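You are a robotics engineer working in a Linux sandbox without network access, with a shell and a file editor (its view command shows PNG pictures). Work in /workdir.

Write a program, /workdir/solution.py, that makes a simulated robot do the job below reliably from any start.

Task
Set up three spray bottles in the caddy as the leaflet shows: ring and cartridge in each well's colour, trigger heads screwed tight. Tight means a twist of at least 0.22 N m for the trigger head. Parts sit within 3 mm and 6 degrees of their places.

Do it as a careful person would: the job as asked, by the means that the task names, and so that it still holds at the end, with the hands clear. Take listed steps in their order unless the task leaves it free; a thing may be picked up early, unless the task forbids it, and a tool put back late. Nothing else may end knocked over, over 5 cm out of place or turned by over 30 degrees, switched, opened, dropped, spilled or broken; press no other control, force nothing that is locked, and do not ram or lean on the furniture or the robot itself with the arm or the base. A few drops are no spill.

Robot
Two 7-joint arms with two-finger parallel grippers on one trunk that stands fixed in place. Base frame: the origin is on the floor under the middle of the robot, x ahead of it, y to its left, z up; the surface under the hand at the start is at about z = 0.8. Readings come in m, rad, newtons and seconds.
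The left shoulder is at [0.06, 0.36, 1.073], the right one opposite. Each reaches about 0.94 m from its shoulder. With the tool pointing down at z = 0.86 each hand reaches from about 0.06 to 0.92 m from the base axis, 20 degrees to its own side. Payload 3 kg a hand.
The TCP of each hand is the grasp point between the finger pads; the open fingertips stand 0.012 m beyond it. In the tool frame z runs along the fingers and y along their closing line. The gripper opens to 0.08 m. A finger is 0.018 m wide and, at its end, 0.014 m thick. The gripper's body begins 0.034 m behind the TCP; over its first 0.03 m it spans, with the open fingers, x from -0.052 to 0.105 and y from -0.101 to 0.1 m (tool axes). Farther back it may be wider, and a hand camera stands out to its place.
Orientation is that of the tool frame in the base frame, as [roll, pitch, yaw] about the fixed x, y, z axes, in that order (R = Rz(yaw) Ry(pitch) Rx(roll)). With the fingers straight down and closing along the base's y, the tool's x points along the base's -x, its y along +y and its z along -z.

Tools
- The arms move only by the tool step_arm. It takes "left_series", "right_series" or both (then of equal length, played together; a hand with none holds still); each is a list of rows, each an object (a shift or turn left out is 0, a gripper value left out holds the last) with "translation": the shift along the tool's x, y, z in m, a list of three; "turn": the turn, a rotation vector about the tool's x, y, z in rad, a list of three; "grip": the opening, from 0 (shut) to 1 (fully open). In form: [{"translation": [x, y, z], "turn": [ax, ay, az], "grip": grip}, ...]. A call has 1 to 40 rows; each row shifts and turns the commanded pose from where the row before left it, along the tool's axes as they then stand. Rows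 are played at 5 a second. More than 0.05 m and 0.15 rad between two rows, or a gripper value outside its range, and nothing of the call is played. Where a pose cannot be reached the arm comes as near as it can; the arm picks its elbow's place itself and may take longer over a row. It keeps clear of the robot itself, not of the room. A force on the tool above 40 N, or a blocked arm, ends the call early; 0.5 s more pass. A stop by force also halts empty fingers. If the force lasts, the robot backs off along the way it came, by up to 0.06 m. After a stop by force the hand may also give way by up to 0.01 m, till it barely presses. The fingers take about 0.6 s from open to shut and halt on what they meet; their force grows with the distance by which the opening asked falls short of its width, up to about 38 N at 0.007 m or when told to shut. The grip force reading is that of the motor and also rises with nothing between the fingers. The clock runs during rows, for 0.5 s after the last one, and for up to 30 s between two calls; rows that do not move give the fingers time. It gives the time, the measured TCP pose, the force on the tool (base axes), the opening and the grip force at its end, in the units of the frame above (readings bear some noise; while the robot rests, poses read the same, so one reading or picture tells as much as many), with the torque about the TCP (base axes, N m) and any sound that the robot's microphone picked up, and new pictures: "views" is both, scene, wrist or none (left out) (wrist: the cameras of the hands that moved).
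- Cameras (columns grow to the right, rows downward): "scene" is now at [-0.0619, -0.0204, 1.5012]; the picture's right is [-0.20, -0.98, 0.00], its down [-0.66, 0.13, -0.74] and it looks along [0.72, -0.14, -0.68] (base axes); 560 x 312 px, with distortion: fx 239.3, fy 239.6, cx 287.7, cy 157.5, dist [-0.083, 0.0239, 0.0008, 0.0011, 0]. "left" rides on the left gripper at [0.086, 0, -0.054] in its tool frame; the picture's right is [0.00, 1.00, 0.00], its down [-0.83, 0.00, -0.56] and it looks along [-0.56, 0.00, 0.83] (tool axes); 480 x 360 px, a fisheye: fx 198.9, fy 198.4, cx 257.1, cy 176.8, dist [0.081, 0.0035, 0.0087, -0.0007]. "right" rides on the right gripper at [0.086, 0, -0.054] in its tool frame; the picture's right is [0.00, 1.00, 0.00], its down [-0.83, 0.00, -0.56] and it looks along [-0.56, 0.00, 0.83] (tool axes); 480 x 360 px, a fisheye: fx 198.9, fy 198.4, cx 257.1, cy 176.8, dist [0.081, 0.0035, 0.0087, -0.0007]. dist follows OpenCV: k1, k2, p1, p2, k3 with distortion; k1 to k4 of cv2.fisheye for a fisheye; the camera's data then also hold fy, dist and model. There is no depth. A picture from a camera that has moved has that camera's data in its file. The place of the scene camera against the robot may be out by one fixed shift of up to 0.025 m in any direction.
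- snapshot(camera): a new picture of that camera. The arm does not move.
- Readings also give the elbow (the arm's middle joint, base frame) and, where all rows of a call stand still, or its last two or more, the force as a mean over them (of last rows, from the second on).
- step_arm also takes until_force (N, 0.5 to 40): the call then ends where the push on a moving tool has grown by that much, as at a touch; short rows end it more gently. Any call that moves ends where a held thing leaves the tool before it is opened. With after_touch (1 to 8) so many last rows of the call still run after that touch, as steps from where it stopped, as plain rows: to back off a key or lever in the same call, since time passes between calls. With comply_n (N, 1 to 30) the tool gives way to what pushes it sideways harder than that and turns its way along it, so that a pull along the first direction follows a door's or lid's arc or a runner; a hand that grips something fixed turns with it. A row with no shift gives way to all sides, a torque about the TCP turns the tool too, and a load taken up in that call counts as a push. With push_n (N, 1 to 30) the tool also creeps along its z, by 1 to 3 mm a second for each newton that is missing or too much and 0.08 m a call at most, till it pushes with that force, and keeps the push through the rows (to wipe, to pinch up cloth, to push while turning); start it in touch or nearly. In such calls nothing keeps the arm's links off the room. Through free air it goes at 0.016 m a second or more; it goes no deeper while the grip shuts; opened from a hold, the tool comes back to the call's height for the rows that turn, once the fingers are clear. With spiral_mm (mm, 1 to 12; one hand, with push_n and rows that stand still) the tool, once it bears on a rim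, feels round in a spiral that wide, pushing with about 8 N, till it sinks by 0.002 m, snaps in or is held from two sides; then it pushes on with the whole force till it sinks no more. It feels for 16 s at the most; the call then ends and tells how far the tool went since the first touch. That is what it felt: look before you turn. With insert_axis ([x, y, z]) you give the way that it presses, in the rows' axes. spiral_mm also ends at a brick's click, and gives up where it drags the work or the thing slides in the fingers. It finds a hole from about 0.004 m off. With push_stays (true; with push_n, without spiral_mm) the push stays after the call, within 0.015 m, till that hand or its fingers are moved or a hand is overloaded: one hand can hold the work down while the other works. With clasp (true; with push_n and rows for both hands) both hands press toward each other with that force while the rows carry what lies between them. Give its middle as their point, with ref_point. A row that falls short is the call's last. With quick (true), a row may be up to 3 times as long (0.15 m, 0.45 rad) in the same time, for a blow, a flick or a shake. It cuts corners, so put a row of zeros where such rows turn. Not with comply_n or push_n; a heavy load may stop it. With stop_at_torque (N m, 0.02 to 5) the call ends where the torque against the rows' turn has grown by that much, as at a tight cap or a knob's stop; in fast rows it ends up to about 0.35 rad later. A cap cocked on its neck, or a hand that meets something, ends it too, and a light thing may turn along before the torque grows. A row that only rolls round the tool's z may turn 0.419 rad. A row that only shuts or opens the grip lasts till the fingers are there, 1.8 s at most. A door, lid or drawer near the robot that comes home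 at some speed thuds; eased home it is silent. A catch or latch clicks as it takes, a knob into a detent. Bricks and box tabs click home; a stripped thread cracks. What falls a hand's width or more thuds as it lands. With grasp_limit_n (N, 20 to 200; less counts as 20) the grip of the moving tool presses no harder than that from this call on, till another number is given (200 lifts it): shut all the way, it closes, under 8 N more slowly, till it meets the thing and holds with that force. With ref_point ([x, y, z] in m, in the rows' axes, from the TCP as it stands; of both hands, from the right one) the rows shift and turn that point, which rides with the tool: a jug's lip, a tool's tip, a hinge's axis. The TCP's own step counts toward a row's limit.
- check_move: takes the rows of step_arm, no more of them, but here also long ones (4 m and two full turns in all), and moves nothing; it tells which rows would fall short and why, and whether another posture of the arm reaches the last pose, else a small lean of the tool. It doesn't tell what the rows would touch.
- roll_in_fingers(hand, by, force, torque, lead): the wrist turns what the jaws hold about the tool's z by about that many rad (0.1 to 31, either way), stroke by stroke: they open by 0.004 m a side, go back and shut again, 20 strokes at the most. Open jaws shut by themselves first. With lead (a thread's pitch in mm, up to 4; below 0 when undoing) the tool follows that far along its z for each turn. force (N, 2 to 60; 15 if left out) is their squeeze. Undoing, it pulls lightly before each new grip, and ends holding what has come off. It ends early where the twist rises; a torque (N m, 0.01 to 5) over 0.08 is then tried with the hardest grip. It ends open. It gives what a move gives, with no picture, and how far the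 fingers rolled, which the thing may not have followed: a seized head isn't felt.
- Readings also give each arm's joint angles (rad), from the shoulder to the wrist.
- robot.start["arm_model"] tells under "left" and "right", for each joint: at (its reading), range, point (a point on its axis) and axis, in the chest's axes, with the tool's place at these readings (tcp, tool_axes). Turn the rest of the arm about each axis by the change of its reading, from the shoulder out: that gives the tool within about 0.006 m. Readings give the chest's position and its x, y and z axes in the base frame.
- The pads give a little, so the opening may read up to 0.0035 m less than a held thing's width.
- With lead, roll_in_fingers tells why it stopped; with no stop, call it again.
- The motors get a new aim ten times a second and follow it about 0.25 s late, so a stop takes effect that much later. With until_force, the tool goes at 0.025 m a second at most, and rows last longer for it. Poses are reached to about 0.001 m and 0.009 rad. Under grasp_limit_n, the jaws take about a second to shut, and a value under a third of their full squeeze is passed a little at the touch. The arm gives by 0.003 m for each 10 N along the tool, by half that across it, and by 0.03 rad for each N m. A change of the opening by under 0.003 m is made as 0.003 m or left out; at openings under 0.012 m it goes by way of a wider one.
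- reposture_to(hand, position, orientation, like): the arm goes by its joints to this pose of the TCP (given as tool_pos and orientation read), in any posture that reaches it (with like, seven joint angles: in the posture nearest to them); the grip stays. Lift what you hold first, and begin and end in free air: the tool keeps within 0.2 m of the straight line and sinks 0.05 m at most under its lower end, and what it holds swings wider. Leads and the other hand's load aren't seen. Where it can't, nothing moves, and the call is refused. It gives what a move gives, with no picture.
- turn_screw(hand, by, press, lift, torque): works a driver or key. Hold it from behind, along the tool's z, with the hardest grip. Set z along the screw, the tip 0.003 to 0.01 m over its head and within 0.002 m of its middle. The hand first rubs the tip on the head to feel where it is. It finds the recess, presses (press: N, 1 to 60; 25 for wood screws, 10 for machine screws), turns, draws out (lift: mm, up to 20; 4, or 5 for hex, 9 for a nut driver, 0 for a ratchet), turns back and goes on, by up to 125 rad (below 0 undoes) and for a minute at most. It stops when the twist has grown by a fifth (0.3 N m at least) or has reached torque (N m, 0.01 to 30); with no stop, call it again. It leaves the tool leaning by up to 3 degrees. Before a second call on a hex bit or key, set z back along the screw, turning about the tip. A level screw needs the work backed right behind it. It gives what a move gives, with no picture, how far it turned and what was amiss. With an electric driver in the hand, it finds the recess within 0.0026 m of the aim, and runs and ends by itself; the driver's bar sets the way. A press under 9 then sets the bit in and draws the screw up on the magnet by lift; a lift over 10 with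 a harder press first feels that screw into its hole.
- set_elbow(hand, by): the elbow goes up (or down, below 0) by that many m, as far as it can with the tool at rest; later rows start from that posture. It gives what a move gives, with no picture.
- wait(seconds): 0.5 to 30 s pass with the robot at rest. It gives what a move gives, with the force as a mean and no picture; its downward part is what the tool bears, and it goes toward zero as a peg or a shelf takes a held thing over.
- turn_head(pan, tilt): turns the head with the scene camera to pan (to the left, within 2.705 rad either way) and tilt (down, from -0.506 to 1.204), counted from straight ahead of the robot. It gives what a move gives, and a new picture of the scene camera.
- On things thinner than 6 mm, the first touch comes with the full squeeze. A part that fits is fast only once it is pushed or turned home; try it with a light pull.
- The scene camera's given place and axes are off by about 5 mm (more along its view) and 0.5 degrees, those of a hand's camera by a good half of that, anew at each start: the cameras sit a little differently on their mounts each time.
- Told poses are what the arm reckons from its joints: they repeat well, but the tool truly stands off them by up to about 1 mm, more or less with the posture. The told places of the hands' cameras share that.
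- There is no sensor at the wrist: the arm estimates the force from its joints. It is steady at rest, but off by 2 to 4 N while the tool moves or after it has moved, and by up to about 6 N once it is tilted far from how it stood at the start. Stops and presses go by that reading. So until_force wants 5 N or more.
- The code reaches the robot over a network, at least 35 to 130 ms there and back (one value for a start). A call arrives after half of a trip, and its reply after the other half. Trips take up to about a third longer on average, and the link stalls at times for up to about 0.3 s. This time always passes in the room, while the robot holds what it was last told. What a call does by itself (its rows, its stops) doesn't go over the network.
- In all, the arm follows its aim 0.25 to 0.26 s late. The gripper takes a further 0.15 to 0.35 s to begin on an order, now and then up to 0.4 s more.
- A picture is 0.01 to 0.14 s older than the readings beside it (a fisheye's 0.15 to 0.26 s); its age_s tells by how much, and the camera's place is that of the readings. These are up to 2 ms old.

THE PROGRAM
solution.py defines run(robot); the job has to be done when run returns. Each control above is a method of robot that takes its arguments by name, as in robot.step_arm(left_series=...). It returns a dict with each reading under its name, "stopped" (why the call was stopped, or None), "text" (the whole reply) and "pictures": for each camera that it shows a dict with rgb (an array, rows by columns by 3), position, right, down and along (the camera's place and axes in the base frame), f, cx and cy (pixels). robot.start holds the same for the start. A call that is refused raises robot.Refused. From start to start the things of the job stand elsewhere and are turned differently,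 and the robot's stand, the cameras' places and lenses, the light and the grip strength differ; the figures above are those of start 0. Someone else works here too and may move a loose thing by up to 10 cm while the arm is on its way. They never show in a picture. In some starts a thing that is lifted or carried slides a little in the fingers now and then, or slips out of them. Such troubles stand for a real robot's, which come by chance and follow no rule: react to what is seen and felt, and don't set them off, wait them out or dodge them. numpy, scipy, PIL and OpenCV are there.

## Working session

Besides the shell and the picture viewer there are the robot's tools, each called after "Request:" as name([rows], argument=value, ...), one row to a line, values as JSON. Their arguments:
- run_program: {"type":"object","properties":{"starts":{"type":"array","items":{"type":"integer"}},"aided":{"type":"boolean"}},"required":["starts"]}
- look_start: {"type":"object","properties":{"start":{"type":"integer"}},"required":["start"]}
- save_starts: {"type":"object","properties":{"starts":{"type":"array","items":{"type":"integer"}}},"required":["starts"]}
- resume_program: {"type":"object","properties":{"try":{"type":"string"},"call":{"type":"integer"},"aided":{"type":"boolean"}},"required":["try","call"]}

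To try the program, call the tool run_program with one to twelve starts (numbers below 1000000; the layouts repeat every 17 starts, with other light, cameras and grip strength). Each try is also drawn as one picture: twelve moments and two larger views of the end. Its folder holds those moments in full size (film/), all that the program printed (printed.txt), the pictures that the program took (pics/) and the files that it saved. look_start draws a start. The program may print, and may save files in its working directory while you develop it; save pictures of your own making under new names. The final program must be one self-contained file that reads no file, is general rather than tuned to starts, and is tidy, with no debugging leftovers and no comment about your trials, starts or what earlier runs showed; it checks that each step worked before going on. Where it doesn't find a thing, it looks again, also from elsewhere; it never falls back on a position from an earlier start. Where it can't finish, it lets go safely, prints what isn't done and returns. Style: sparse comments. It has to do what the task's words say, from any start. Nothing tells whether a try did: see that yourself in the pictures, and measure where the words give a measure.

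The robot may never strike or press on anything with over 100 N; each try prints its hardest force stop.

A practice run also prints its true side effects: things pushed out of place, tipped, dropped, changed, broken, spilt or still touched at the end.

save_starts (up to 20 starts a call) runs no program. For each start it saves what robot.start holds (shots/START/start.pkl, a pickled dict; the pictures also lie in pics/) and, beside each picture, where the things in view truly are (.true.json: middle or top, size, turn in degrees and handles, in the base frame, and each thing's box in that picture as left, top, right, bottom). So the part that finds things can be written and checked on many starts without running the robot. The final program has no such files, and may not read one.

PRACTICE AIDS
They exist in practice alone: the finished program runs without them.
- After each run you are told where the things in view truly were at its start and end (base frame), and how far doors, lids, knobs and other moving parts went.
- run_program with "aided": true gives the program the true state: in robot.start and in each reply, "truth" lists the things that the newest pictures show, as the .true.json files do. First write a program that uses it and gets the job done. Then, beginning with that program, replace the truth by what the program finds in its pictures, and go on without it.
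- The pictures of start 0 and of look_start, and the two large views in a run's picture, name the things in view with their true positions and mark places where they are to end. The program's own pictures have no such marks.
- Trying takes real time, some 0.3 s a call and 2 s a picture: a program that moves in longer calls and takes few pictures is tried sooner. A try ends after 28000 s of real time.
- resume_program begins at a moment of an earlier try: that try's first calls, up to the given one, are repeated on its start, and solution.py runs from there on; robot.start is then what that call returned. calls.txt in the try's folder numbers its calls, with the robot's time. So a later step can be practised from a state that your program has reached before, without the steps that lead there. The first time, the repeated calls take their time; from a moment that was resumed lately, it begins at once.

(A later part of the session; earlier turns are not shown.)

Request:
run_program(starts=[190,191,192,193,194,195,196,197,198,199,200,201])

```text
start 190: the program ran to its end; ended at 971 s after 468 calls; force stops 0; side effects: none; picture: runs/046_start190/film.png
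truly, at the start (base frame, m): square bottle middle [0.807, -0.143, 0.87], turned -33.0 degrees; red code ring middle [0.611, -0.628, 0.815], turned -6.0 degrees; red refill cartridge middle [0.785, -0.616, 0.836], turned -45.0 degrees; square bottle middle [0.738, 0.126, 0.87], turned -149.0 degrees; blue code ring middle [0.84, -0.245, 0.815], turned 36.0 degrees; blue refill cartridge middle [0.632, -0.548, 0.836], turned 152.0 degrees; square bottle middle [0.658, 0.064, 0.87], turned -162.0 degrees; green code ring middle [0.581, -0.489, 0.818], turned 19.0 degrees; green refill cartridge middle [0.735, -0.359, 0.836], turned -180.0 degrees; trigger head middle [0.509, -0.123, 0.836], turned 72.0 degrees; trigger head middle [0.772, 0.006, 0.836], turned 50.0 degrees; trigger head middle [0.815, -0.422, 0.836], turned 9.0 degrees; bottle caddy middle [0.635, -0.23, 0.833], turned -90.0 degrees; bottle caddy leaflet middle [0.652, 0.441, 0.933], turned -92.0 degrees; bottle caddy board middle [0.67, -0.23, 0.863], turned -90.0 degrees
truly, at the end (base frame, m): square bottle middle [0.636, -0.229, 0.874], turned -96.0 degrees; red code ring middle [0.638, -0.129, 0.908], turned 156.0 degrees; red refill cartridge middle [0.638, -0.129, 0.911], turned -75.0 degrees; square bottle middle [0.638, -0.129, 0.874], turned 84.0 degrees; blue code ring middle [0.636, -0.229, 0.908], turned 179.0 degrees; square bottle middle [0.635, -0.329, 0.874], turned -95.0 degrees; green code ring middle [0.635, -0.329, 0.908], turned 106.0 degrees; green refill cartridge middle [0.634, -0.329, 0.911], turned 85.0 degrees; trigger head middle [0.623, -0.229, 0.904], turned -89.0 degrees; trigger head middle [0.625, -0.129, 0.904], turned -91.0 degrees; trigger head middle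 [0.622, -0.33, 0.904], turned -88.0 degrees
truly, parts that move: blue trigger turns from 0 (shut) to 30 (open) degrees: -0 at the start, -0 to -0 on the way, -0 at the end; top drawer slides from 0 (shut) to 475 (open) mm: 0 at the start, 0 to 0 on the way, 0 at the end; right double base unit door turns from 0 (shut) to 108 (open) degrees: 0 at the start, 0 to 0 on the way, 0 at the end; left double base unit door turns from 0 (shut) to 108 (open) degrees: 0 at the start, 0 to 0 on the way, 0 at the end; kitchen cleaner trigger turns from 0 (shut) to 20 (open) degrees: -0 at the start, -0 to -0 on the way, -0 at the end; blue nozzle turns from 0 (shut) to 90 (open) degrees: 0 at the start, 0 to 0 on the way, 0 at the end
All three bottles are set up.

start 191: the program ran to its end; ended at 2474 s after 1269 calls; force stops 0; side effects: none; picture: runs/046_start191/film.png
truly, at the start (base frame, m): square bottle middle [0.875, 0.009, 0.87], turned -5.0 degrees; red code ring middle [0.565, -0.369, 0.818], turned -40.0 degrees; red refill cartridge middle [0.593, -0.512, 0.836], turned -11.0 degrees; square bottle middle [0.599, 0.005, 0.87], turned 77.0 degrees; blue code ring middle [0.776, -0.346, 0.818], turned -21.0 degrees; blue refill cartridge middle [0.676, -0.551, 0.836], turned 12.0 degrees; square bottle middle [0.715, 0.051, 0.87], turned -99.0 degrees; green code ring middle [0.74, -0.551, 0.818], turned -119.0 degrees; green refill cartridge middle [0.844, -0.443, 0.836], turned -3.0 degrees; trigger head middle [0.716, 0.191, 0.834], turned 80.0 degrees; trigger head middle [0.606, -0.194, 0.836], turned 100.0 degrees; trigger head middle [0.877, -0.175, 0.835], turned -179.0 degrees; bottle caddy middle [0.685, -0.18, 0.833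], turned -90.0 degrees; bottle caddy board middle [0.72, -0.18, 0.863], turned -90.0 degrees; bottle caddy leaflet middle [0.731, 0.484, 0.933], turned -88.0 degrees; sponge middle [0.99, -0.26, 0.816]
truly, at the end (base frame, m): square bottle middle [0.685, -0.08, 0.874], turned -90.0 degrees; red code ring middle [0.686, -0.08, 0.908], turned 18.0 degrees; red refill cartridge middle [0.685, -0.08, 0.911], turned -37.0 degrees; square bottle middle [0.685, -0.28, 0.874], turned 85.0 degrees; blue code ring middle [0.685, -0.18, 0.908], turned -120.0 degrees; square bottle middle [0.685, -0.18, 0.874], turned -94.0 degrees; green code ring middle [0.685, -0.28, 0.908], turned -63.0 degrees; trigger head middle [0.691, 0.139, 0.889], turned 44.0 degrees; trigger head middle [0.671, -0.28, 0.904], turned -90.0 degrees; trigger head middle [0.672, -0.18, 0.904], turned -88.0 degrees
truly, parts that move: blue trigger turns from 0 (shut) to 30 (open) degrees: -0 at the start, -0 to -0 on the way, -0 at the end; left double base unit door turns from 0 (shut) to 108 (open) degrees: 0 at the start, 0 to 0 on the way, 0 at the end; right double base unit door turns from 0 (shut) to 108 (open) degrees: 0 at the start, 0 to 0 on the way, 0 at the end; kitchen cleaner trigger turns from 0 (shut) to 20 (open) degrees: -0 at the start, -0 to -0 on the way, -0 at the end; top drawer slides from 0 (shut) to 475 (open) mm: 0 at the start, 0 to 0 on the way, 0 at the end; blue nozzle turns from 0 (shut) to 90 (open) degrees: 0 at the start, 0 to 0 on the way, 0 at the end
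Trying again: the left hand was stopped or lost its part on the way up.
Trying again: the left arm did not get there (stopped (left hand): the held thing left the tool; the commanded pose is now the measured one).
Trying again: the head is no longer where it was.
Trying again: a head is missing.
Trying again: a head is missing.
Trying again: a head is missing.
Trying again: a head is missing.
Trying again: a head is missing.
Trying again: a head is missing.
Trying again: a head is missing.
Trying again: a head is missing.
Trying again: a head is missing.
Trying again: a head is missing.
Not done: head of the red well.

start 192: the program ran to its end; ended at 1003 s after 490 calls; force stops 0; side effects: none; picture: runs/046_start192/film.png
truly, at the start (base frame, m): square bottle middle [0.681, 0.097, 0.87], turned 34.0 degrees; red code ring middle [0.773, -0.289, 0.818], turned -5.0 degrees; red refill cartridge middle [0.682, -0.619, 0.836], turned -98.0 degrees; square bottle middle [0.765, 0.043, 0.87], turned -95.0 degrees; blue code ring middle [0.504, -0.496, 0.816], turned -62.0 degrees; blue refill cartridge middle [0.66, -0.566, 0.836], turned 176.0 degrees; square bottle middle [0.541, 0.096, 0.87], turned 149.0 degrees; green code ring middle [0.52, -0.62, 0.815], turned 118.0 degrees; green refill cartridge middle [0.55, -0.243, 0.836], turned -68.0 degrees; trigger head middle [0.746, -0.202, 0.836], turned -141.0 degrees; trigger head middle [0.562, -0.125, 0.836], turned -136.0 degrees; trigger head middle [0.535, -0.384, 0.836], turned 66.0 degrees; bottle caddy middle [0.635, -0.23, 0.833], turned -90.0 degrees; bottle caddy board middle [0.67, -0.23, 0.863], turned -90.0 degrees; bottle caddy leaflet middle [0.674, 0.423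, 0.933], turned -94.0 degrees
truly, at the end (base frame, m): square bottle middle [0.636, -0.23, 0.874], turned -5.0 degrees; red code ring middle [0.636, -0.13, 0.908], turned 1.0 degrees; red refill cartridge middle [0.636, -0.13, 0.911], turned -110.0 degrees; square bottle middle [0.636, -0.13, 0.874], turned -95.0 degrees; blue code ring middle [0.636, -0.229, 0.908], turned -81.0 degrees; blue refill cartridge middle [0.636, -0.229, 0.911], turned 104.0 degrees; square bottle middle [0.636, -0.33, 0.874], turned 175.0 degrees; green code ring middle [0.636, -0.329, 0.908], turned -59.0 degrees; green refill cartridge middle [0.635, -0.329, 0.911], turned -56.0 degrees; trigger head middle [0.623, -0.23, 0.904], turned -89.0 degrees; trigger head middle [0.622, -0.33, 0.904], turned -90.0 degrees; trigger head middle [0.623, -0.129, 0.904], turned -92.0 degrees
truly, parts that move: blue trigger turns from 0 (shut) to 30 (open) degrees: -0 at the start, -0 to -0 on the way, -0 at the end; top drawer slides from 0 (shut) to 475 (open) mm: 0 at the start, 0 to 0 on the way, 0 at the end; right double base unit door turns from 0 (shut) to 108 (open) degrees: 0 at the start, 0 to 0 on the way, 0 at the end; left double base unit door turns from 0 (shut) to 108 (open) degrees: 0 at the start, 0 to 0 on the way, 0 at the end; kitchen cleaner trigger turns from 0 (shut) to 20 (open) degrees: -0 at the start, -0 to -0 on the way, -0 at the end
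Trying again: the head has swung in the fingers.
All three bottles are set up.

start 193: the program ran to its end; ended at 1079 s after 527 calls; force stops 0; side effects: none; picture: runs/046_start193/film.png
truly, at the start (base frame, m): square bottle middle [0.677, -0.064, 0.87], turned 75.0 degrees; red code ring middle [0.587, -0.616, 0.818], turned -171.0 degrees; red refill cartridge middle [0.713, -0.457, 0.836], turned -1.0 degrees; square bottle middle [0.585, 0.098, 0.87], turned -22.0 degrees; blue code ring middle [0.644, -0.257, 0.818], turned -84.0 degrees; blue refill cartridge middle [0.715, -0.391, 0.836], turned -170.0 degrees; square bottle middle [0.677, 0.022, 0.87], turned -113.0 degrees; green code ring middle [0.481, -0.626, 0.816], turned -13.0 degrees; green refill cartridge middle [0.42, -0.598, 0.836], turned -11.0 degrees; trigger head middle [0.609, -0.153, 0.836], turned 66.0 degrees; trigger head middle [0.732, -0.314, 0.838], turned -52.0 degrees; trigger head middle [0.42, -0.294, 0.836], turned 29.0 degrees; bottle caddy middle [0.535, -0.23, 0.833], turned -90.0 degrees; bottle caddy board middle [0.57, -0.23, 0.863], turned -90.0 degrees; bottle caddy leaflet middle [0.594, 0.411, 0.933], turned -88.0 degrees; blue trigger middle [0.928, 0.023, 1.032], turned to -0.0 degrees (shut 0.0, open 30.0)
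truly, at the end (base frame, m): square bottle middle [0.536, -0.229, 0.874], turned 85.0 degrees; red code ring middle [0.536, -0.129, 0.908], turned -105.0 degrees; square bottle middle [0.536, -0.129, 0.874], turned -5.0 degrees; blue code ring middle [0.536, -0.229, 0.908], turned 117.0 degrees; blue refill cartridge middle [0.536, -0.229, 0.911], turned -118.0 degrees; square bottle middle [0.535, -0.329, 0.874], turned 175.0 degrees; green code ring middle [0.535, -0.329, 0.908], turned 146.0 degrees; green refill cartridge middle [0.535, -0.329, 0.911], turned -20.0 degrees; trigger head middle [0.523, -0.129, 0.904], turned -90.0 degrees; trigger head middle [0.522, -0.329, 0.904], turned -90.0 degrees; trigger head middle [0.523, -0.229, 0.904], turned -89.0 degrees
truly, parts that move: blue trigger turns from 0 (shut) to 30 (open) degrees: -0 at the start, -0 to -0 on the way, -0 at the end; blue nozzle turns from 0 (shut) to 90 (open) degrees: 0 at the start, 0 to 0 on the way, 0 at the end; right double base unit door turns from 0 (shut) to 108 (open) degrees: 0 at the start, 0 to 0 on the way, 0 at the end; kitchen cleaner trigger turns from 0 (shut) to 20 (open) degrees: -0 at the start, -0 to -0 on the way, -0 at the end; left double base unit door turns from 0 (shut) to 108 (open) degrees: 0 at the start, 0 to 0 on the way, 0 at the end
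Trying again: the head has swung in the fingers.
Trying again: the head is not where it was put.
Trying again: the head is not where it was put.
All three bottles are set up.

start 194: the program ran to its end; ended at 1012 s after 480 calls; force stops 0; side effects: none; picture: runs/046_start194/film.png
truly, at the start (base frame, m): square bottle middle [0.652, 0.059, 0.87], turned 98.0 degrees; red code ring middle [0.454, -0.319, 0.816], turned 11.0 degrees; red refill cartridge middle [0.485, -0.59, 0.836], turned -49.0 degrees; square bottle middle [0.534, 0.079, 0.87], turned -120.0 degrees; blue code ring middle [0.774, -0.553, 0.818], turned -162.0 degrees; blue refill cartridge middle [0.723, -0.482, 0.836], turned -151.0 degrees; square bottle middle [0.763, -0.212, 0.87], turned 103.0 degrees; green code ring middle [0.614, -0.657, 0.818], turned -77.0 degrees; green refill cartridge middle [0.718, -0.698, 0.812], turned -171.0 degrees; trigger head middle [0.474, -0.236, 0.836], turned 70.0 degrees; trigger head middle [0.702, -0.314, 0.836], turned -82.0 degrees; trigger head middle [0.78, -0.413, 0.836], turned -100.0 degrees; bottle caddy middle [0.585, -0.28, 0.833], turned -90.0 degrees; bottle caddy board middle [0.62, -0.28, 0.863], turned -90.0 degrees; bottle caddy leaflet middle [0.629, 0.345, 0.933], turned -89.0 degrees; sponge middle [0.89, -0.36, 0.816]
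truly, at the end (base frame, m): square bottle middle [0.584, -0.379, 0.874], turned 85.0 degrees; red code ring middle [0.585, -0.179, 0.908], turned -11.0 degrees; red refill cartridge middle [0.585, -0.18, 0.911], turned -62.0 degrees; square bottle middle [0.585, -0.179, 0.874], turned -96.0 degrees; blue code ring middle [0.585, -0.28, 0.908], turned -153.0 degrees; blue refill cartridge middle [0.585, -0.28, 0.911], turned 167.0 degrees; square bottle middle [0.585, -0.279, 0.874], turned 85.0 degrees; green code ring middle [0.584, -0.379, 0.908], turned -99.0 degrees; green refill cartridge middle [0.584, -0.379, 0.911], turned 85.0 degrees; trigger head middle [0.571, -0.38, 0.904], turned -88.0 degrees; trigger head middle [0.572, -0.179, 0.904], turned -90.0 degrees; trigger head middle [0.572, -0.279, 0.904], turned -90.0 degrees
truly, parts that move: blue trigger turns from 0 (shut) to 30 (open) degrees: -0 at the start, -0 to -0 on the way, -0 at the end; blue nozzle turns from 0 (shut) to 90 (open) degrees: 0 at the start, 0 to 0 on the way, 0 at the end; top drawer slides from 0 (shut) to 475 (open) mm: 0 at the start, 0 to 0 on the way, 0 at the end; left double base unit door turns from 0 (shut) to 108 (open) degrees: 0 at the start, 0 to 0 on the way, 0 at the end; right double base unit door turns from 0 (shut) to 108 (open) degrees: 0 at the start, 0 to 0 on the way, 0 at the end; kitchen cleaner trigger turns from 0 (shut) to 20 (open) degrees: -0 at the start, -0 to -0 on the way, -0 at the end
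Trying again: the green cartridge is no longer where it was.
Trying again: the green cartridge is not where it was put.
All three bottles are set up.

start 195: the program ran to its end; ended at 980 s after 471 calls; force stops 0; side effects: none; picture: runs/046_start195/film.png
truly, at the start (base frame, m): square bottle middle [0.515, 0.236, 0.87], turned -36.0 degrees; red code ring middle [0.5, -0.18, 0.818], turned 108.0 degrees; red refill cartridge middle [0.774, -0.356, 0.836], turned 166.0 degrees; square bottle middle [0.721, 0.1, 0.87], turned -2.0 degrees; blue code ring middle [0.489, -0.291, 0.818], turned 21.0 degrees; blue refill cartridge middle [0.66, -0.548, 0.812], turned -178.0 degrees; square bottle middle [0.713, 0.202, 0.87], turned -86.0 degrees; green code ring middle [0.507, -0.489, 0.818], turned 53.0 degrees; green refill cartridge middle [0.618, -0.467, 0.836], turned 61.0 degrees; trigger head middle [0.478, 0.027, 0.836], turned 41.0 degrees; trigger head middle [0.694, 0.025, 0.836], turned -101.0 degrees; trigger head middle [0.513, -0.056, 0.836], turned -124.0 degrees; bottle caddy middle [0.585, -0.13, 0.833], turned -90.0 degrees; bottle caddy leaflet middle [0.59, 0.543, 0.933], turned -90.0 degrees; bottle caddy board middle [0.62, -0.13, 0.863], turned -90.0 degrees; sponge middle [0.89, -0.21, 0.816]
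truly, at the end (base frame, m): square bottle middle [0.585, -0.23, 0.874], turned -5.0 degrees; red code ring middle [0.586, -0.03, 0.908], turned -116.0 degrees; square bottle middle [0.585, -0.13, 0.874], turned -5.0 degrees; blue code ring middle [0.585, -0.129, 0.908], turned 45.0 degrees; blue refill cartridge middle [0.585, -0.13, 0.911], turned -43.0 degrees; square bottle middle [0.586, -0.03, 0.874], turned -95.0 degrees; green code ring middle [0.585, -0.23, 0.908], turned 119.0 degrees; green refill cartridge middle [0.585, -0.23, 0.911], turned -24.0 degrees; trigger head middle [0.572, -0.23, 0.904], turned -90.0 degrees; trigger head middle [0.572, -0.13, 0.904], turned -88.0 degrees; trigger head middle [0.572, -0.03, 0.904], turned -89.0 degrees
truly, parts that move: kitchen cleaner trigger turns from 0 (shut) to 20 (open) degrees: -0 at the start, -0 to -0 on the way, -0 at the end; blue trigger turns from 0 (shut) to 30 (open) degrees: -0 at the start, -0 to -0 on the way, -0 at the end; top drawer slides from 0 (shut) to 475 (open) mm: 0 at the start, 0 to 0 on the way, 0 at the end; right double base unit door turns from 0 (shut) to 108 (open) degrees: 0 at the start, 0 to 0 on the way, 0 at the end; left double base unit door turns from 0 (shut) to 108 (open) degrees: 0 at the start, 0 to 0 on the way, 0 at the end; blue nozzle turns from 0 (shut) to 90 (open) degrees: 0 at the start, 0 to 0 on the way, 0 at the end
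Trying again: the right hand was stopped or lost its part on the way up.
All three bottles are set up.

start 196: the program ran to its end; ended at 929 s after 450 calls; force stops 0; side effects: none; picture: runs/046_start196/film.png
truly, at the start (base frame, m): square bottle middle [0.721, 0.001, 0.87], turned -139.0 degrees; red code ring middle [0.45, -0.199, 0.815], turned 32.0 degrees; red refill cartridge middle [0.525, -0.379, 0.836], turned -95.0 degrees; square bottle middle [0.771, 0.164, 0.87], turned 64.0 degrees; blue code ring middle [0.478, -0.02, 0.818], turned 51.0 degrees; blue refill cartridge middle [0.75, -0.166, 0.836], turned -54.0 degrees; square bottle middle [0.515, 0.283, 0.87], turned 116.0 degrees; green code ring middle [0.738, -0.393, 0.818], turned -104.0 degrees; green refill cartridge middle [0.514, -0.452, 0.836], turned 63.0 degrees; trigger head middle [0.472, -0.092, 0.837], turned -161.0 degrees; trigger head middle [0.743, -0.27, 0.847], turned 5.0 degrees; trigger head middle [0.671, -0.491, 0.82], turned -82.0 degrees; bottle caddy middle [0.585, -0.08, 0.833], turned -90.0 degrees; bottle caddy leaflet middle [0.606, 0.555, 0.933], turned -99.0 degrees; bottle caddy board middle [0.62, -0.08, 0.863], turned -90.0 degrees; kitchen cleaner trigger middle [1.017, -0.236, 1.025], turned to -0.0 degrees (shut 0.0, open 20.0)
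truly, at the end (base frame, m): square bottle middle [0.584, -0.179, 0.874], turned -96.0 degrees; red code ring middle [0.586, 0.021, 0.908], turned 23.0 degrees; red refill cartridge middle [0.586, 0.021, 0.911], turned -145.0 degrees; square bottle middle [0.586, 0.021, 0.874], turned 84.0 degrees; blue code ring middle [0.585, -0.078, 0.908], turned -91.0 degrees; blue refill cartridge middle [0.585, -0.079, 0.911], turned -74.0 degrees; square bottle middle [0.585, -0.079, 0.874], turned -6.0 degrees; green code ring middle [0.584, -0.179, 0.908], turned -113.0 degrees; green refill cartridge middle [0.584, -0.179, 0.911], turned 32.0 degrees; trigger head middle [0.572, -0.079, 0.904], turned -89.0 degrees; trigger head middle [0.571, -0.179, 0.904], turned -87.0 degrees; trigger head middle [0.573, 0.021, 0.904], turned -90.0 degrees
truly, parts that move: kitchen cleaner trigger turns from 0 (shut) to 20 (open) degrees: -0 at the start, -0 to -0 on the way, -0 at the end; blue trigger turns from 0 (shut) to 30 (open) degrees: -0 at the start, -0 to -0 on the way, -0 at the end; top drawer slides from 0 (shut) to 475 (open) mm: 0 at the start, 0 to 0 on the way, 0 at the end; left double base unit door turns from 0 (shut) to 108 (open) degrees: 0 at the start, 0 to 0 on the way, 0 at the end; right double base unit door turns from 0 (shut) to 108 (open) degrees: 0 at the start, 0 to 0 on the way, 0 at the end; blue nozzle turns from 0 (shut) to 90 (open) degrees: 0 at the start, 0 to 0 on the way, 0 at the end
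Trying again: the head is not where it was put.
Trying again: the head is no longer where it was.
All three bottles are set up.

start 197: the program ran to its end; ended at 938 s after 442 calls; force stops 0; side effects: none; picture: runs/046_start197/film.png
truly, at the start (base frame, m): square bottle middle [0.521, 0.127, 0.87], turned -12.0 degrees; red code ring middle [0.639, -0.444, 0.818], turned -171.0 degrees; red refill cartridge middle [0.519, -0.535, 0.836], turned 51.0 degrees; square bottle middle [0.63, 0.197, 0.87], turned 165.0 degrees; blue code ring middle [0.814, -0.491, 0.818], turned -126.0 degrees; blue refill cartridge middle [0.738, -0.294, 0.836], turned -16.0 degrees; square bottle middle [0.767, -0.104, 0.87], turned -45.0 degrees; green code ring middle [0.684, -0.56, 0.818], turned 104.0 degrees; green refill cartridge middle [0.741, -0.602, 0.812], turned -5.0 degrees; trigger head middle [0.528, -0.066, 0.836], turned 59.0 degrees; trigger head middle [0.777, 0.058, 0.833], turned 0.0 degrees; trigger head middle [0.771, -0.396, 0.836], turned 170.0 degrees; bottle caddy middle [0.635, -0.18, 0.833], turned -90.0 degrees; bottle caddy board middle [0.67, -0.18, 0.863], turned -90.0 degrees; bottle caddy leaflet middle [0.658, 0.472, 0.933], turned -96.0 degrees
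truly, at the end (base frame, m): square bottle middle [0.636, -0.081, 0.874], turned -5.0 degrees; red code ring middle [0.636, -0.081, 0.908], turned -113.0 degrees; red refill cartridge middle [0.636, -0.081, 0.911], turned 21.0 degrees; square bottle middle [0.636, -0.181, 0.874], turned -5.0 degrees; blue code ring middle [0.636, -0.181, 0.908], turned -52.0 degrees; square bottle middle [0.636, -0.281, 0.874], turned -5.0 degrees; green code ring middle [0.636, -0.28, 0.908], turned 98.0 degrees; trigger head middle [0.623, -0.08, 0.904], turned -91.0 degrees; trigger head middle [0.622, -0.281, 0.904], turned -88.0 degrees; trigger head middle [0.623, -0.181, 0.904], turned -89.0 degrees
truly, parts that move: blue trigger turns from 0 (shut) to 30 (open) degrees: -0 at the start, -0 to -0 on the way, -0 at the end; top drawer slides from 0 (shut) to 475 (open) mm: 0 at the start, 0 to 0 on the way, 0 at the end; right double base unit door turns from 0 (shut) to 108 (open) degrees: 0 at the start, 0 to 0 on the way, 0 at the end; kitchen cleaner trigger turns from 0 (shut) to 20 (open) degrees: -0 at the start, -0 to -0 on the way, -0 at the end; left double base unit door turns from 0 (shut) to 108 (open) degrees: 0 at the start, 0 to 0 on the way, 0 at the end; blue nozzle turns from 0 (shut) to 90 (open) degrees: 0 at the start, 0 to 0 on the way, 0 at the end
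All three bottles are set up.

start 198: the program ran to its end; ended at 1045 s after 503 calls; force stops 0; side effects: none; picture: runs/046_start198/film.png
truly, at the start (base frame, m): square bottle middle [0.583, -0.19, 0.87], turned -51.0 degrees; red code ring middle [0.889, -0.372, 0.815], turned 143.0 degrees; red refill cartridge middle [0.571, -0.277, 0.836], turned 79.0 degrees; square bottle middle [0.706, 0.136, 0.87], turned -118.0 degrees; blue code ring middle [0.782, -0.597, 0.818], turned -103.0 degrees; blue refill cartridge middle [0.874, -0.555, 0.836], turned 25.0 degrees; square bottle middle [0.71, 0.015, 0.87], turned 143.0 degrees; green code ring middle [0.611, -0.618, 0.818], turned -179.0 degrees; green refill cartridge middle [0.906, -0.286, 0.812], turned -88.0 degrees; trigger head middle [0.814, 0.069, 0.836], turned -115.0 degrees; trigger head middle [0.771, -0.236, 0.836], turned 67.0 degrees; trigger head middle [0.57, -0.368, 0.836], turned 54.0 degrees; bottle caddy leaflet middle [0.67, 0.428, 0.933], turned -82.0 degrees; bottle caddy middle [0.685, -0.23, 0.833], turned -90.0 degrees; bottle caddy board middle [0.72, -0.23, 0.863], turned -90.0 degrees; measuring jug middle [1.025, 0.15, 0.872], turned 110.0 degrees
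truly, at the end (base frame, m): square bottle middle [0.685, -0.329, 0.874], turned -5.0 degrees; red code ring middle [0.686, -0.129, 0.908], turned -166.0 degrees; red refill cartridge middle [0.686, -0.129, 0.911], turned 44.0 degrees; square bottle middle [0.686, -0.129, 0.874], turned 84.0 degrees; blue code ring middle [0.686, -0.229, 0.908], turned -32.0 degrees; blue refill cartridge middle [0.686, -0.229, 0.911], turned 95.0 degrees; square bottle middle [0.686, -0.229, 0.874], turned 175.0 degrees; green code ring middle [0.685, -0.329, 0.908], turned -108.0 degrees; green refill cartridge middle [0.685, -0.328, 0.911], turned 27.0 degrees; trigger head middle [0.672, -0.329, 0.904], turned -91.0 degrees; trigger head middle [0.672, -0.229, 0.904], turned -89.0 degrees; trigger head middle [0.673, -0.129, 0.904], turned -91.0 degrees
truly, parts that move: blue trigger turns from 0 (shut) to 30 (open) degrees: -0 at the start, -0 to -0 on the way, -0 at the end; kitchen cleaner trigger turns from 0 (shut) to 20 (open) degrees: -0 at the start, -0 to -0 on the way, -0 at the end; right double base unit door turns from 0 (shut) to 108 (open) degrees: 0 at the start, 0 to 0 on the way, 0 at the end; left double base unit door turns from 0 (shut) to 108 (open) degrees: 0 at the start, 0 to 0 on the way, 0 at the end; top drawer slides from 0 (shut) to 475 (open) mm: 0 at the start, 0 to 0 on the way, 0 at the end
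All three bottles are set up.

start 199: the program ran to its end; ended at 1189 s after 674 calls; force stops 0; side effects: none; picture: runs/046_start199/film.png
truly, at the start (base frame, m): square bottle middle [0.647, 0.131, 0.87], turned -14.0 degrees; red code ring middle [0.662, -0.615, 0.818], turned 102.0 degrees; red refill cartridge middle [0.741, -0.283, 0.836], turned 134.0 degrees; square bottle middle [0.533, 0.143, 0.87], turned -49.0 degrees; blue code ring middle [0.573, -0.511, 0.818], turned 6.0 degrees; blue refill cartridge middle [0.749, -0.455, 0.836], turned -71.0 degrees; square bottle middle [0.736, 0.07, 0.87], turned -112.0 degrees; green code ring middle [0.501, -0.573, 0.818], turned -10.0 degrees; green refill cartridge middle [0.759, -0.593, 0.836], turned 74.0 degrees; trigger head middle [0.771, -0.181, 0.844], turned -42.0 degrees; trigger head middle [0.469, -0.129, 0.832], turned 60.0 degrees; trigger head middle [0.48, -0.371, 0.836], turned 72.0 degrees; bottle caddy middle [0.585, -0.23, 0.833], turned -90.0 degrees; bottle caddy board middle [0.62, -0.23, 0.863], turned -90.0 degrees; bottle caddy leaflet middle [0.643, 0.425, 0.933], turned -90.0 degrees; measuring jug middle [0.925, 0.15, 0.872], turned 110.0 degrees
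truly, at the end (base frame, m): square bottle middle [0.584, -0.231, 0.874], turned 0.0 degrees; red code ring middle [0.585, -0.13, 0.908], turned 169.0 degrees; red refill cartridge middle [0.741, -0.283, 0.836], turned 134.0 degrees; square bottle middle [0.585, -0.13, 0.874], turned -90.0 degrees; blue code ring middle [0.722, -0.477, 0.834], turned 71.0 degrees; blue refill cartridge middle [0.749, -0.455, 0.836], turned -71.0 degrees; square bottle middle [0.584, -0.331, 0.874], turned -90.0 degrees; green code ring middle [0.584, -0.331, 0.908], turned 69.0 degrees; green refill cartridge middle [0.759, -0.593, 0.836], turned 74.0 degrees; trigger head middle [0.771, -0.181, 0.844], turned -42.0 degrees; trigger head middle [0.469, -0.129, 0.832], turned 51.0 degrees; trigger head middle [0.48, -0.371, 0.836], turned 72.0 degrees
truly, parts that move: blue nozzle turns from 0 (shut) to 90 (open) degrees: 0 at the start, 0 to 0 on the way, 0 at the end; blue trigger turns from 0 (shut) to 30 (open) degrees: -0 at the start, -0 to -0 on the way, -0 at the end; top drawer slides from 0 (shut) to 475 (open) mm: 0 at the start, 0 to 0 on the way, 0 at the end; kitchen cleaner trigger turns from 0 (shut) to 20 (open) degrees: -0 at the start, -0 to -0 on the way, -0 at the end; right double base unit door turns from 0 (shut) to 108 (open) degrees: 0 at the start, 0 to 0 on the way, 0 at the end
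Trying again: the right arm did not get there (stopped (right hand): the held thing left the tool; the commanded pose is now the measured one).
Trying again: a ring is missing.
Trying again: a ring is missing.
Trying again: a ring is missing.
Trying again: a ring is missing.
Trying again: a ring is missing.
Trying again: a ring is missing.
Trying again: a ring is missing.
Trying again: a ring is missing.
Trying again: a ring is missing.
Trying again: a ring is missing.
Not done: ring of the blue well, cartridge of the red well, cartridge of the blue well, cartridge of the green well, head of the red well, head of the blue well, head of the green well.

start 200: the program ran to its end; ended at 972 s after 453 calls; force stops 0; side effects: none; picture: runs/046_start200/film.png
truly, at the start (base frame, m): square bottle middle [0.433, 0.137, 0.87], turned 89.0 degrees; red code ring middle [0.458, -0.303, 0.818], turned 156.0 degrees; red refill cartridge middle [0.557, -0.423, 0.836], turned 120.0 degrees; square bottle middle [0.413, -0.006, 0.87], turned 23.0 degrees; blue code ring middle [0.479, -0.559, 0.818], turned 20.0 degrees; blue refill cartridge middle [0.574, -0.561, 0.836], turned -65.0 degrees; square bottle middle [0.532, 0.054, 0.87], turned -26.0 degrees; green code ring middle [0.431, -0.458, 0.818], turned -44.0 degrees; green refill cartridge middle [0.703, -0.55, 0.836], turned -7.0 degrees; trigger head middle [0.668, -0.11, 0.836], turned 140.0 degrees; trigger head middle [0.654, 0.026, 0.836], turned 51.0 degrees; trigger head middle [0.648, -0.293, 0.836], turned -175.0 degrees; bottle caddy middle [0.535, -0.18, 0.833], turned -90.0 degrees; bottle caddy board middle [0.57, -0.18, 0.863], turned -90.0 degrees; bottle caddy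 leaflet middle [0.526, 0.471, 0.933], turned -83.0 degrees; blue nozzle middle [0.928, 0.073, 1.068], turned to 0.0 degrees (shut 0.0, open 90.0)
truly, at the end (base frame, m): square bottle middle [0.535, -0.079, 0.874], turned 85.0 degrees; red code ring middle [0.535, -0.079, 0.908], turned -59.0 degrees; red refill cartridge middle [0.535, -0.079, 0.911], turned 81.0 degrees; square bottle middle [0.535, -0.179, 0.874], turned -5.0 degrees; blue code ring middle [0.535, -0.179, 0.908], turned 88.0 degrees; blue refill cartridge middle [0.534, -0.179, 0.911], turned -85.0 degrees; square bottle middle [0.534, -0.279, 0.874], turned -5.0 degrees; green code ring middle [0.534, -0.279, 0.908], turned 10.0 degrees; green refill cartridge middle [0.534, -0.279, 0.911], turned -44.0 degrees; trigger head middle [0.522, -0.179, 0.904], turned -90.0 degrees; trigger head middle [0.521, -0.279, 0.904], turned -89.0 degrees; trigger head middle [0.522, -0.079, 0.904], turned -89.0 degrees; bottle caddy leaflet middle [0.526, 0.471, 0.933], turned -83.0 degrees
truly, parts that move: blue nozzle turns from 0 (shut) to 90 (open) degrees: 0 at the start, 0 to 0 on the way, 0 at the end; blue trigger turns from 0 (shut) to 30 (open) degrees: -0 at the start, -0 to -0 on the way, -0 at the end; kitchen cleaner trigger turns from 0 (shut) to 20 (open) degrees: -0 at the start, -0 to -0 on the way, -0 at the end; left double base unit door turns from 0 (shut) to 108 (open) degrees: 0 at the start, 0 to 0 on the way, 0 at the end; top drawer slides from 0 (shut) to 475 (open) mm: 0 at the start, 0 to 0 on the way, 0 at the end; right double base unit door turns from 0 (shut) to 108 (open) degrees: 0 at the start, 0 to 0 on the way, 0 at the end
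All three bottles are set up.

start 201: the program ran to its end; ended at 1010 s after 467 calls; force stops 0; side effects: none; picture: runs/046_start201/film.png
truly, at the start (base frame, m): square bottle middle [0.416, -0.118, 0.87], turned 83.0 degrees; red code ring middle [0.526, -0.458, 0.818], turned 45.0 degrees; red refill cartridge middle [0.419, -0.332, 0.836], turned 67.0 degrees; square bottle middle [0.452, 0.271, 0.825], turned -179.0 degrees; blue code ring middle [0.626, -0.541, 0.818], turned 53.0 degrees; blue refill cartridge middle [0.69, -0.468, 0.836], turned -82.0 degrees; square bottle middle [0.478, 0.089, 0.87], turned -39.0 degrees; green code ring middle [0.436, -0.225, 0.818], turned 171.0 degrees; green refill cartridge middle [0.641, -0.234, 0.836], turned 0.0 degrees; trigger head middle [0.724, -0.276, 0.824], turned -13.0 degrees; trigger head middle [0.611, 0.08, 0.836], turned 161.0 degrees; trigger head middle [0.609, -0.113, 0.836], turned 84.0 degrees; bottle caddy leaflet middle [0.572, 0.481, 0.933], turned -88.0 degrees; bottle caddy middle [0.535, -0.18, 0.833], turned -90.0 degrees; bottle caddy board middle [0.57, -0.18, 0.863], turned -90.0 degrees; kitchen cleaner trigger middle [0.967, -0.336, 1.025], turned to -0.0 degrees (shut 0.0, open 20.0)
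truly, at the end (base frame, m): square bottle middle [0.537, -0.28, 0.874], turned 85.0 degrees; red code ring middle [0.536, -0.08, 0.908], turned 99.0 degrees; red refill cartridge middle [0.537, -0.08, 0.911], turned 96.0 degrees; square bottle middle [0.536, -0.08, 0.874], turned 175.0 degrees; blue code ring middle [0.537, -0.181, 0.908], turned 171.0 degrees; blue refill cartridge middle [0.537, -0.18, 0.911], turned -104.0 degrees; square bottle middle [0.537, -0.18, 0.874], turned -94.0 degrees; green code ring middle [0.537, -0.281, 0.908], turned -119.0 degrees; green refill cartridge middle [0.537, -0.28, 0.911], turned -163.0 degrees; trigger head middle [0.524, -0.28, 0.904], turned -89.0 degrees; trigger head middle [0.524, -0.18, 0.904], turned -91.0 degrees; trigger head middle [0.523, -0.08, 0.904], turned -93.0 degrees
truly, parts that move: kitchen cleaner trigger turns from 0 (shut) to 20 (open) degrees: -0 at the start, -0 to -0 on the way, -0 at the end; blue trigger turns from 0 (shut) to 30 (open) degrees: -0 at the start, -0 to -0 on the way, -0 at the end; left double base unit door turns from 0 (shut) to 108 (open) degrees: 0 at the start, 0 to 0 on the way, 0 at the end; top drawer slides from 0 (shut) to 475 (open) mm: 0 at the start, 0 to 0 on the way, 0 at the end; second drawer slides from 0 (shut) to 475 (open) mm: 0 at the start, 0 to 0 on the way, 0 at the end; third drawer slides from 0 (shut) to 475 (open) mm: 0 at the start, 0 to 0 on the way, 0 at the end; right double base unit door turns from 0 (shut) to 108 (open) degrees: 0 at the start, 0 to 0 on the way, 0 at the end; blue nozzle turns from 0 (shut) to 90 (open) degrees: 0 at the start, 0 to 0 on the way, 0 at the end
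Trying again: the fingers missed the blue ring.
All three bottles are set up.
```

```bash
cd /workdir; cat mont.py; ls runs/046_start191/ runs/046_start191/film; ls runs/046_start191/pics | wc -l; ls runs/046_start199/pics | wc -l; ls runs/046_start191/pics | head -100 | tr '\n' ' '; grep -n "left the tool\|thud" runs/046_start191/calls.txt runs/046_start199/calls.txt | cut -c1-250; head -c 600 runs/046_start191/calls.txt
```

```text
import sys,cv2,numpy as np,glob
run=sys.argv[1]; ids=[int(x) for x in sys.argv[2].split(',')]; k=float(sys.argv[3]) if len(sys.argv)>3 else 1; cols=int(sys.argv[4]) if len(sys.argv)>4 else 3
crop=[int(x) for x in sys.argv[5].split(',')] if len(sys.argv)>5 else None
d=glob.glob(f'runs/{run}*')[0]; ims=[]
for i in ids:
    im=cv2.imread(glob.glob(f'{d}/pics/{i:03d}_*.png')[0])
    if crop: im=im[crop[1]:crop[3],crop[0]:crop[2]]
    im=cv2.resize(im,None,fx=k,fy=k,interpolation=cv2.INTER_CUBIC); im=(255*(im/255.)**0.75).astype(np.uint8); cv2.putText(im,f'#{i}',(4,16),0,.6,(0,255,255),2); ims.append(im)
while len(ims)%cols: ims.append(0*ims[0])
cv2.imwrite('v/a.png',np.vstack([np.hstack(ims[r:r+cols]) for r in range(0,len(ims),cols)]))
runs/046_start191/:
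calls.txt
film
film.png
pics
printed.txt
solution.py

runs/046_start191/film:
00_0s.png
01_50s.png
02_140s.png
03_229s.png
04_357s.png
05_554s.png
06_872s.png
07_1081s.png
08_1342s.png
09_1652s.png
10_2044s.png
11_2474s.png
574
348
000_left.json 000_left.png 000_right.json 000_right.png 000_scene.json 000_scene.png 007_right.json 007_right.png 012_right.json 012_right.png 016_right.json 016_right.png 021_right.json 021_right.png 024_right.json 024_right.png 028_right.json 028_right.png 034_left.json 034_left.png 044_left.json 044_left.png 049_left.json 049_left.png 053_left.json 053_left.png 056_left.json 056_left.png 064_right.json 064_right.png 078_right.json 078_right.png 084_right.json 084_right.png 091_right.json 091_right.png 098_right.json 098_right.png 1002_right.json 1002_right.png 1006_right.json 1006_right.png 1010_right.json 1010_right.png 1013_right.json 1013_right.png 1017_right.json 1017_right.png 1020_right.json 1020_right.png 1023_right.json 1023_right.png 1028_left.json 1028_left.png 1032_left.json 1032_left.png 1035_left.json 1035_left.png 1038_left.json 1038_left.png 1041_left.json 1041_left.png 1047_right.json 1047_right.png 1050_right.json 1050_right.png 1057_left.json 1057_left.png 1065_left.json 1065_left.png 106_right.json 106_right.png 1070_left.json 1070_left.png 1073_left.json 1073_left.png 1076_left.json 1076_left.png 1081_right.json 1081_right.png 1085_right.json 1085_right.png 1088_right.json 1088_right.png 1092_right.json 1092_right.png 1095_right.json 1095_right.png 1098_right.json 1098_right.png 1103_left.json 1103_left.png 1109_left.json 1109_left.png 110_right.json 110_right.png 1113_left.json 1113_left.png 1117_left.json 1117_left.png 1 1.2 s step_arm
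2 2.3 s step_arm
3 4.1 s reposture_to
4 5.1 s reposture_to
5 6.2 s wait
6 6.2 s snapshot
7 10.2 s reposture_to
8 13.0 s reposture_to
9 14.1 s wait
10 14.1 s snapshot
11 16.6 s reposture_to
12 17.6 s wait
13 17.7 s snapshot
14 19.8 s reposture_to
15 21.9 s reposture_to
16 22.9 s wait
17 22.9 s snapshot
18 25.2 s reposture_to
19 26.3 s wait
20 26.3 s snapshot
21 30.1 s reposture_to
22 31.1 s wait
23 31.2 s snapshot
24 34.2 s reposture_to
25 36.4 s reposture_to
26 38.6 s reposture_to
27 39.6 s wait
28 39.6 s snapshot
29 40.6 s reposture_to
30 43.0 s reposture_to
31 45.3 s repostu
```

View /workdir/runs/046_start191/film.png

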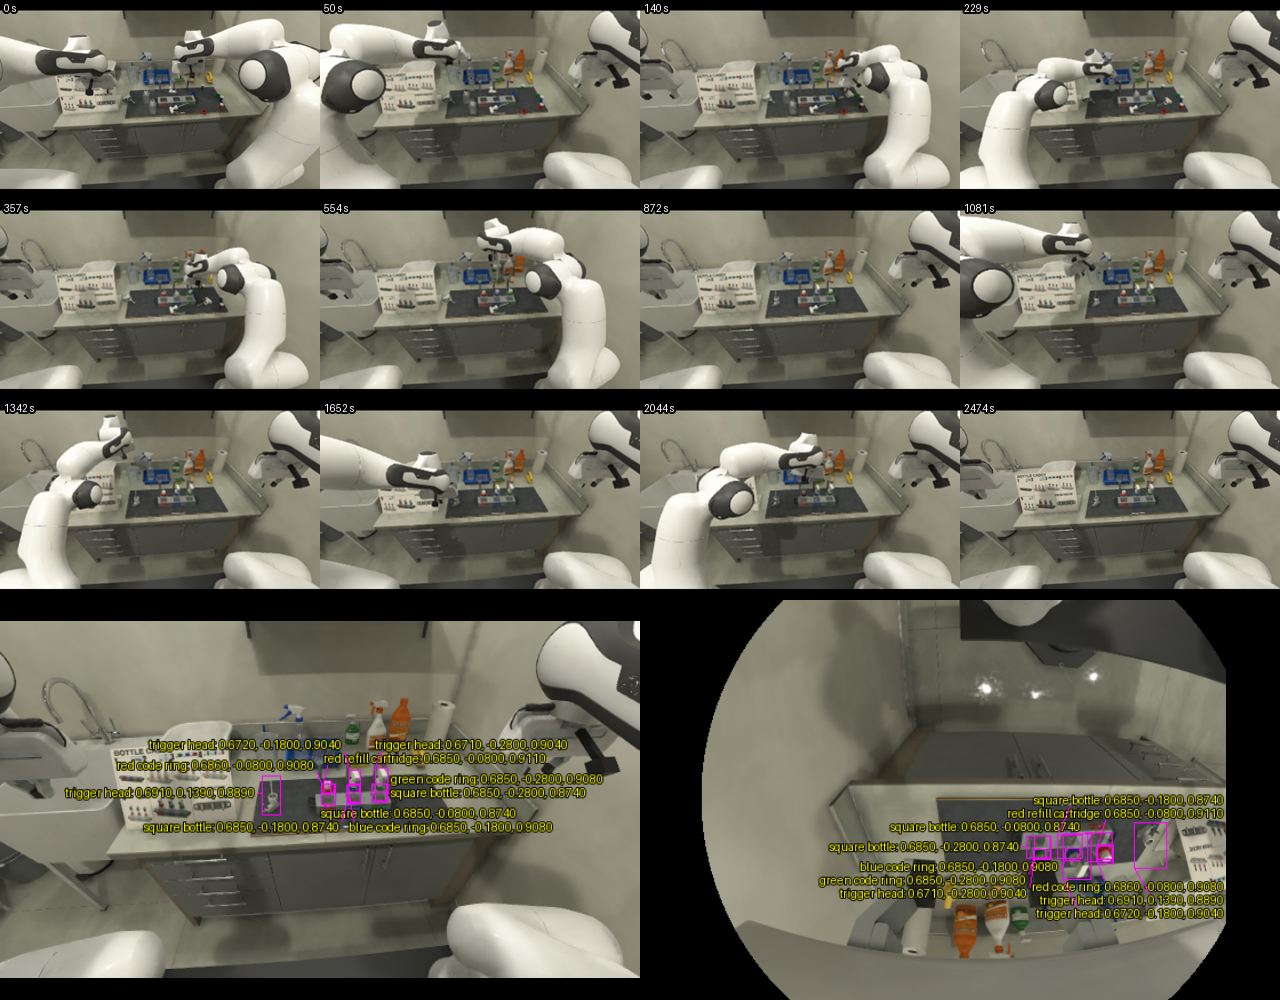

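```bash
cd /workdir && awk '{printf "%s:%s:%s ", $1, int($2), substr($4,1,4)}' runs/046_start191/calls.txt | tr ' ' '\n' | sed -n 385,500p | tr '\n' ' '; echo; ls runs/046_start191/pics/*.png | xargs -n1 basename | sort -n | sed -n 55,95p | tr '\n' ' '; echo; ls runs/046_start199/pics/*.png | xargs -n1 basename | sort -n | sed -n 15,60p | tr '\n' ' '; cat runs/046_start199/pics/$(ls runs/046_start199/pics | grep json | sed -n 30p)
```

```text
385:755:snap 386:757:repo 387:759:repo 388:761:repo 389:763:repo 390:764:wait 391:765:snap 392:768:repo 393:769:wait 394:769:snap 395:772:repo 396:773:wait 397:773:snap 398:776:repo 399:777:wait 400:777:snap 401:785:repo 402:787:wait 403:787:snap 404:790:repo 405:791:wait 406:791:snap 407:794:repo 408:796:repo 409:797:wait 410:797:snap 411:799:repo 412:800:wait 413:800:snap 414:803:repo 415:804:wait 416:804:snap 417:807:repo 418:809:repo 419:811:repo 420:812:wait 421:812:snap 422:815:repo 423:817:repo 424:820:repo 425:822:repo 426:823:wait 427:823:snap 428:826:repo 429:829:repo 430:830:wait 431:830:snap 432:832:repo 433:833:wait 434:833:snap 435:836:repo 436:837:wait 437:837:snap 438:853:repo 439:854:wait 440:854:snap 441:857:repo 442:858:wait 443:858:snap 444:871:repo 445:873:repo 446:875:repo 447:876:step 448:877:wait 449:877:snap 450:880:step 451:882:step 452:886:step 453:888:repo 454:891:repo 455:893:repo 456:894:wait 457:894:snap 458:899:step 459:900:step 460:904:step 461:905:wait 462:905:snap 463:908:repo 464:910:repo 465:911:step 466:912:wait 467:912:snap 468:915:step 469:917:step 470:920:step 471:921:repo 472:924:repo 473:925:wait 474:925:snap 475:930:step 476:933:step 477:934:step 478:936:wait 479:936:snap 480:941:step 481:942:step 482:945:step 483:946:wait 484:946:snap 485:948:repo 486:950:repo 487:952:repo 488:954:repo 489:956:repo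 490:957:repo 491:958:wait 492:958:snap 493:962:step 494:963:step 495:968:step 496:971:repo 497:972:wait 498:972:snap 499:977:step 500:980:step 
340_right.png 361_right.png 367_left.png 378_left.png 383_left.png 386_left.png 394_left.png 404_left.png 414_left.png 417_left.png 422_left.png 427_right.png 430_right.png 436_right.png 439_right.png 442_right.png 446_right.png 449_right.png 452_right.png 456_right.png 459_right.png 462_right.png 467_left.png 474_left.png 478_left.png 481_left.png 484_left.png 487_left.png 490_left.png 497_right.png 505_right.png 510_right.png 515_right.png 523_right.png 528_right.png 533_right.png 541_right.png 548_right.png 553_right.png 559_right.png 582_right.png 
062_left.png 070_left.png 079_left.png 085_right.png 095_right.png 103_right.png 109_right.png 118_right.png 127_right.png 133_right.png 146_right.png 149_right.png 153_right.png 156_right.png 159_right.png 163_right.png 167_right.png 170_right.png 174_right.png 179_left.png 186_left.png 190_left.png 193_left.png 197_left.png 202_right.png 205_right.png 208_right.png 211_right.png 217_right.png 226_right.png 233_right.png 239_right.png 247_right.png 255_right.png 259_right.png 262_right.png 267_right.png 270_right.png 273_right.png 278_left.png 285_left.png 289_left.png 292_left.png 295_left.png 300_right.png 303_right.png {"position": [0.6192, -0.537, 1.1149], "right": [-1.0, -0.0022, 0.0028], "down": [-0.0001, 0.8279, 0.5609], "along": [-0.0036, 0.5609, -0.8279], "f": 198.9, "cx": 257.1, "cy": 176.8, "fy": 198.4, "dist": [0.081, 0.0035, 0.0087, -0.0007], "model": "fisheye", "age_s": 0.173}
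```

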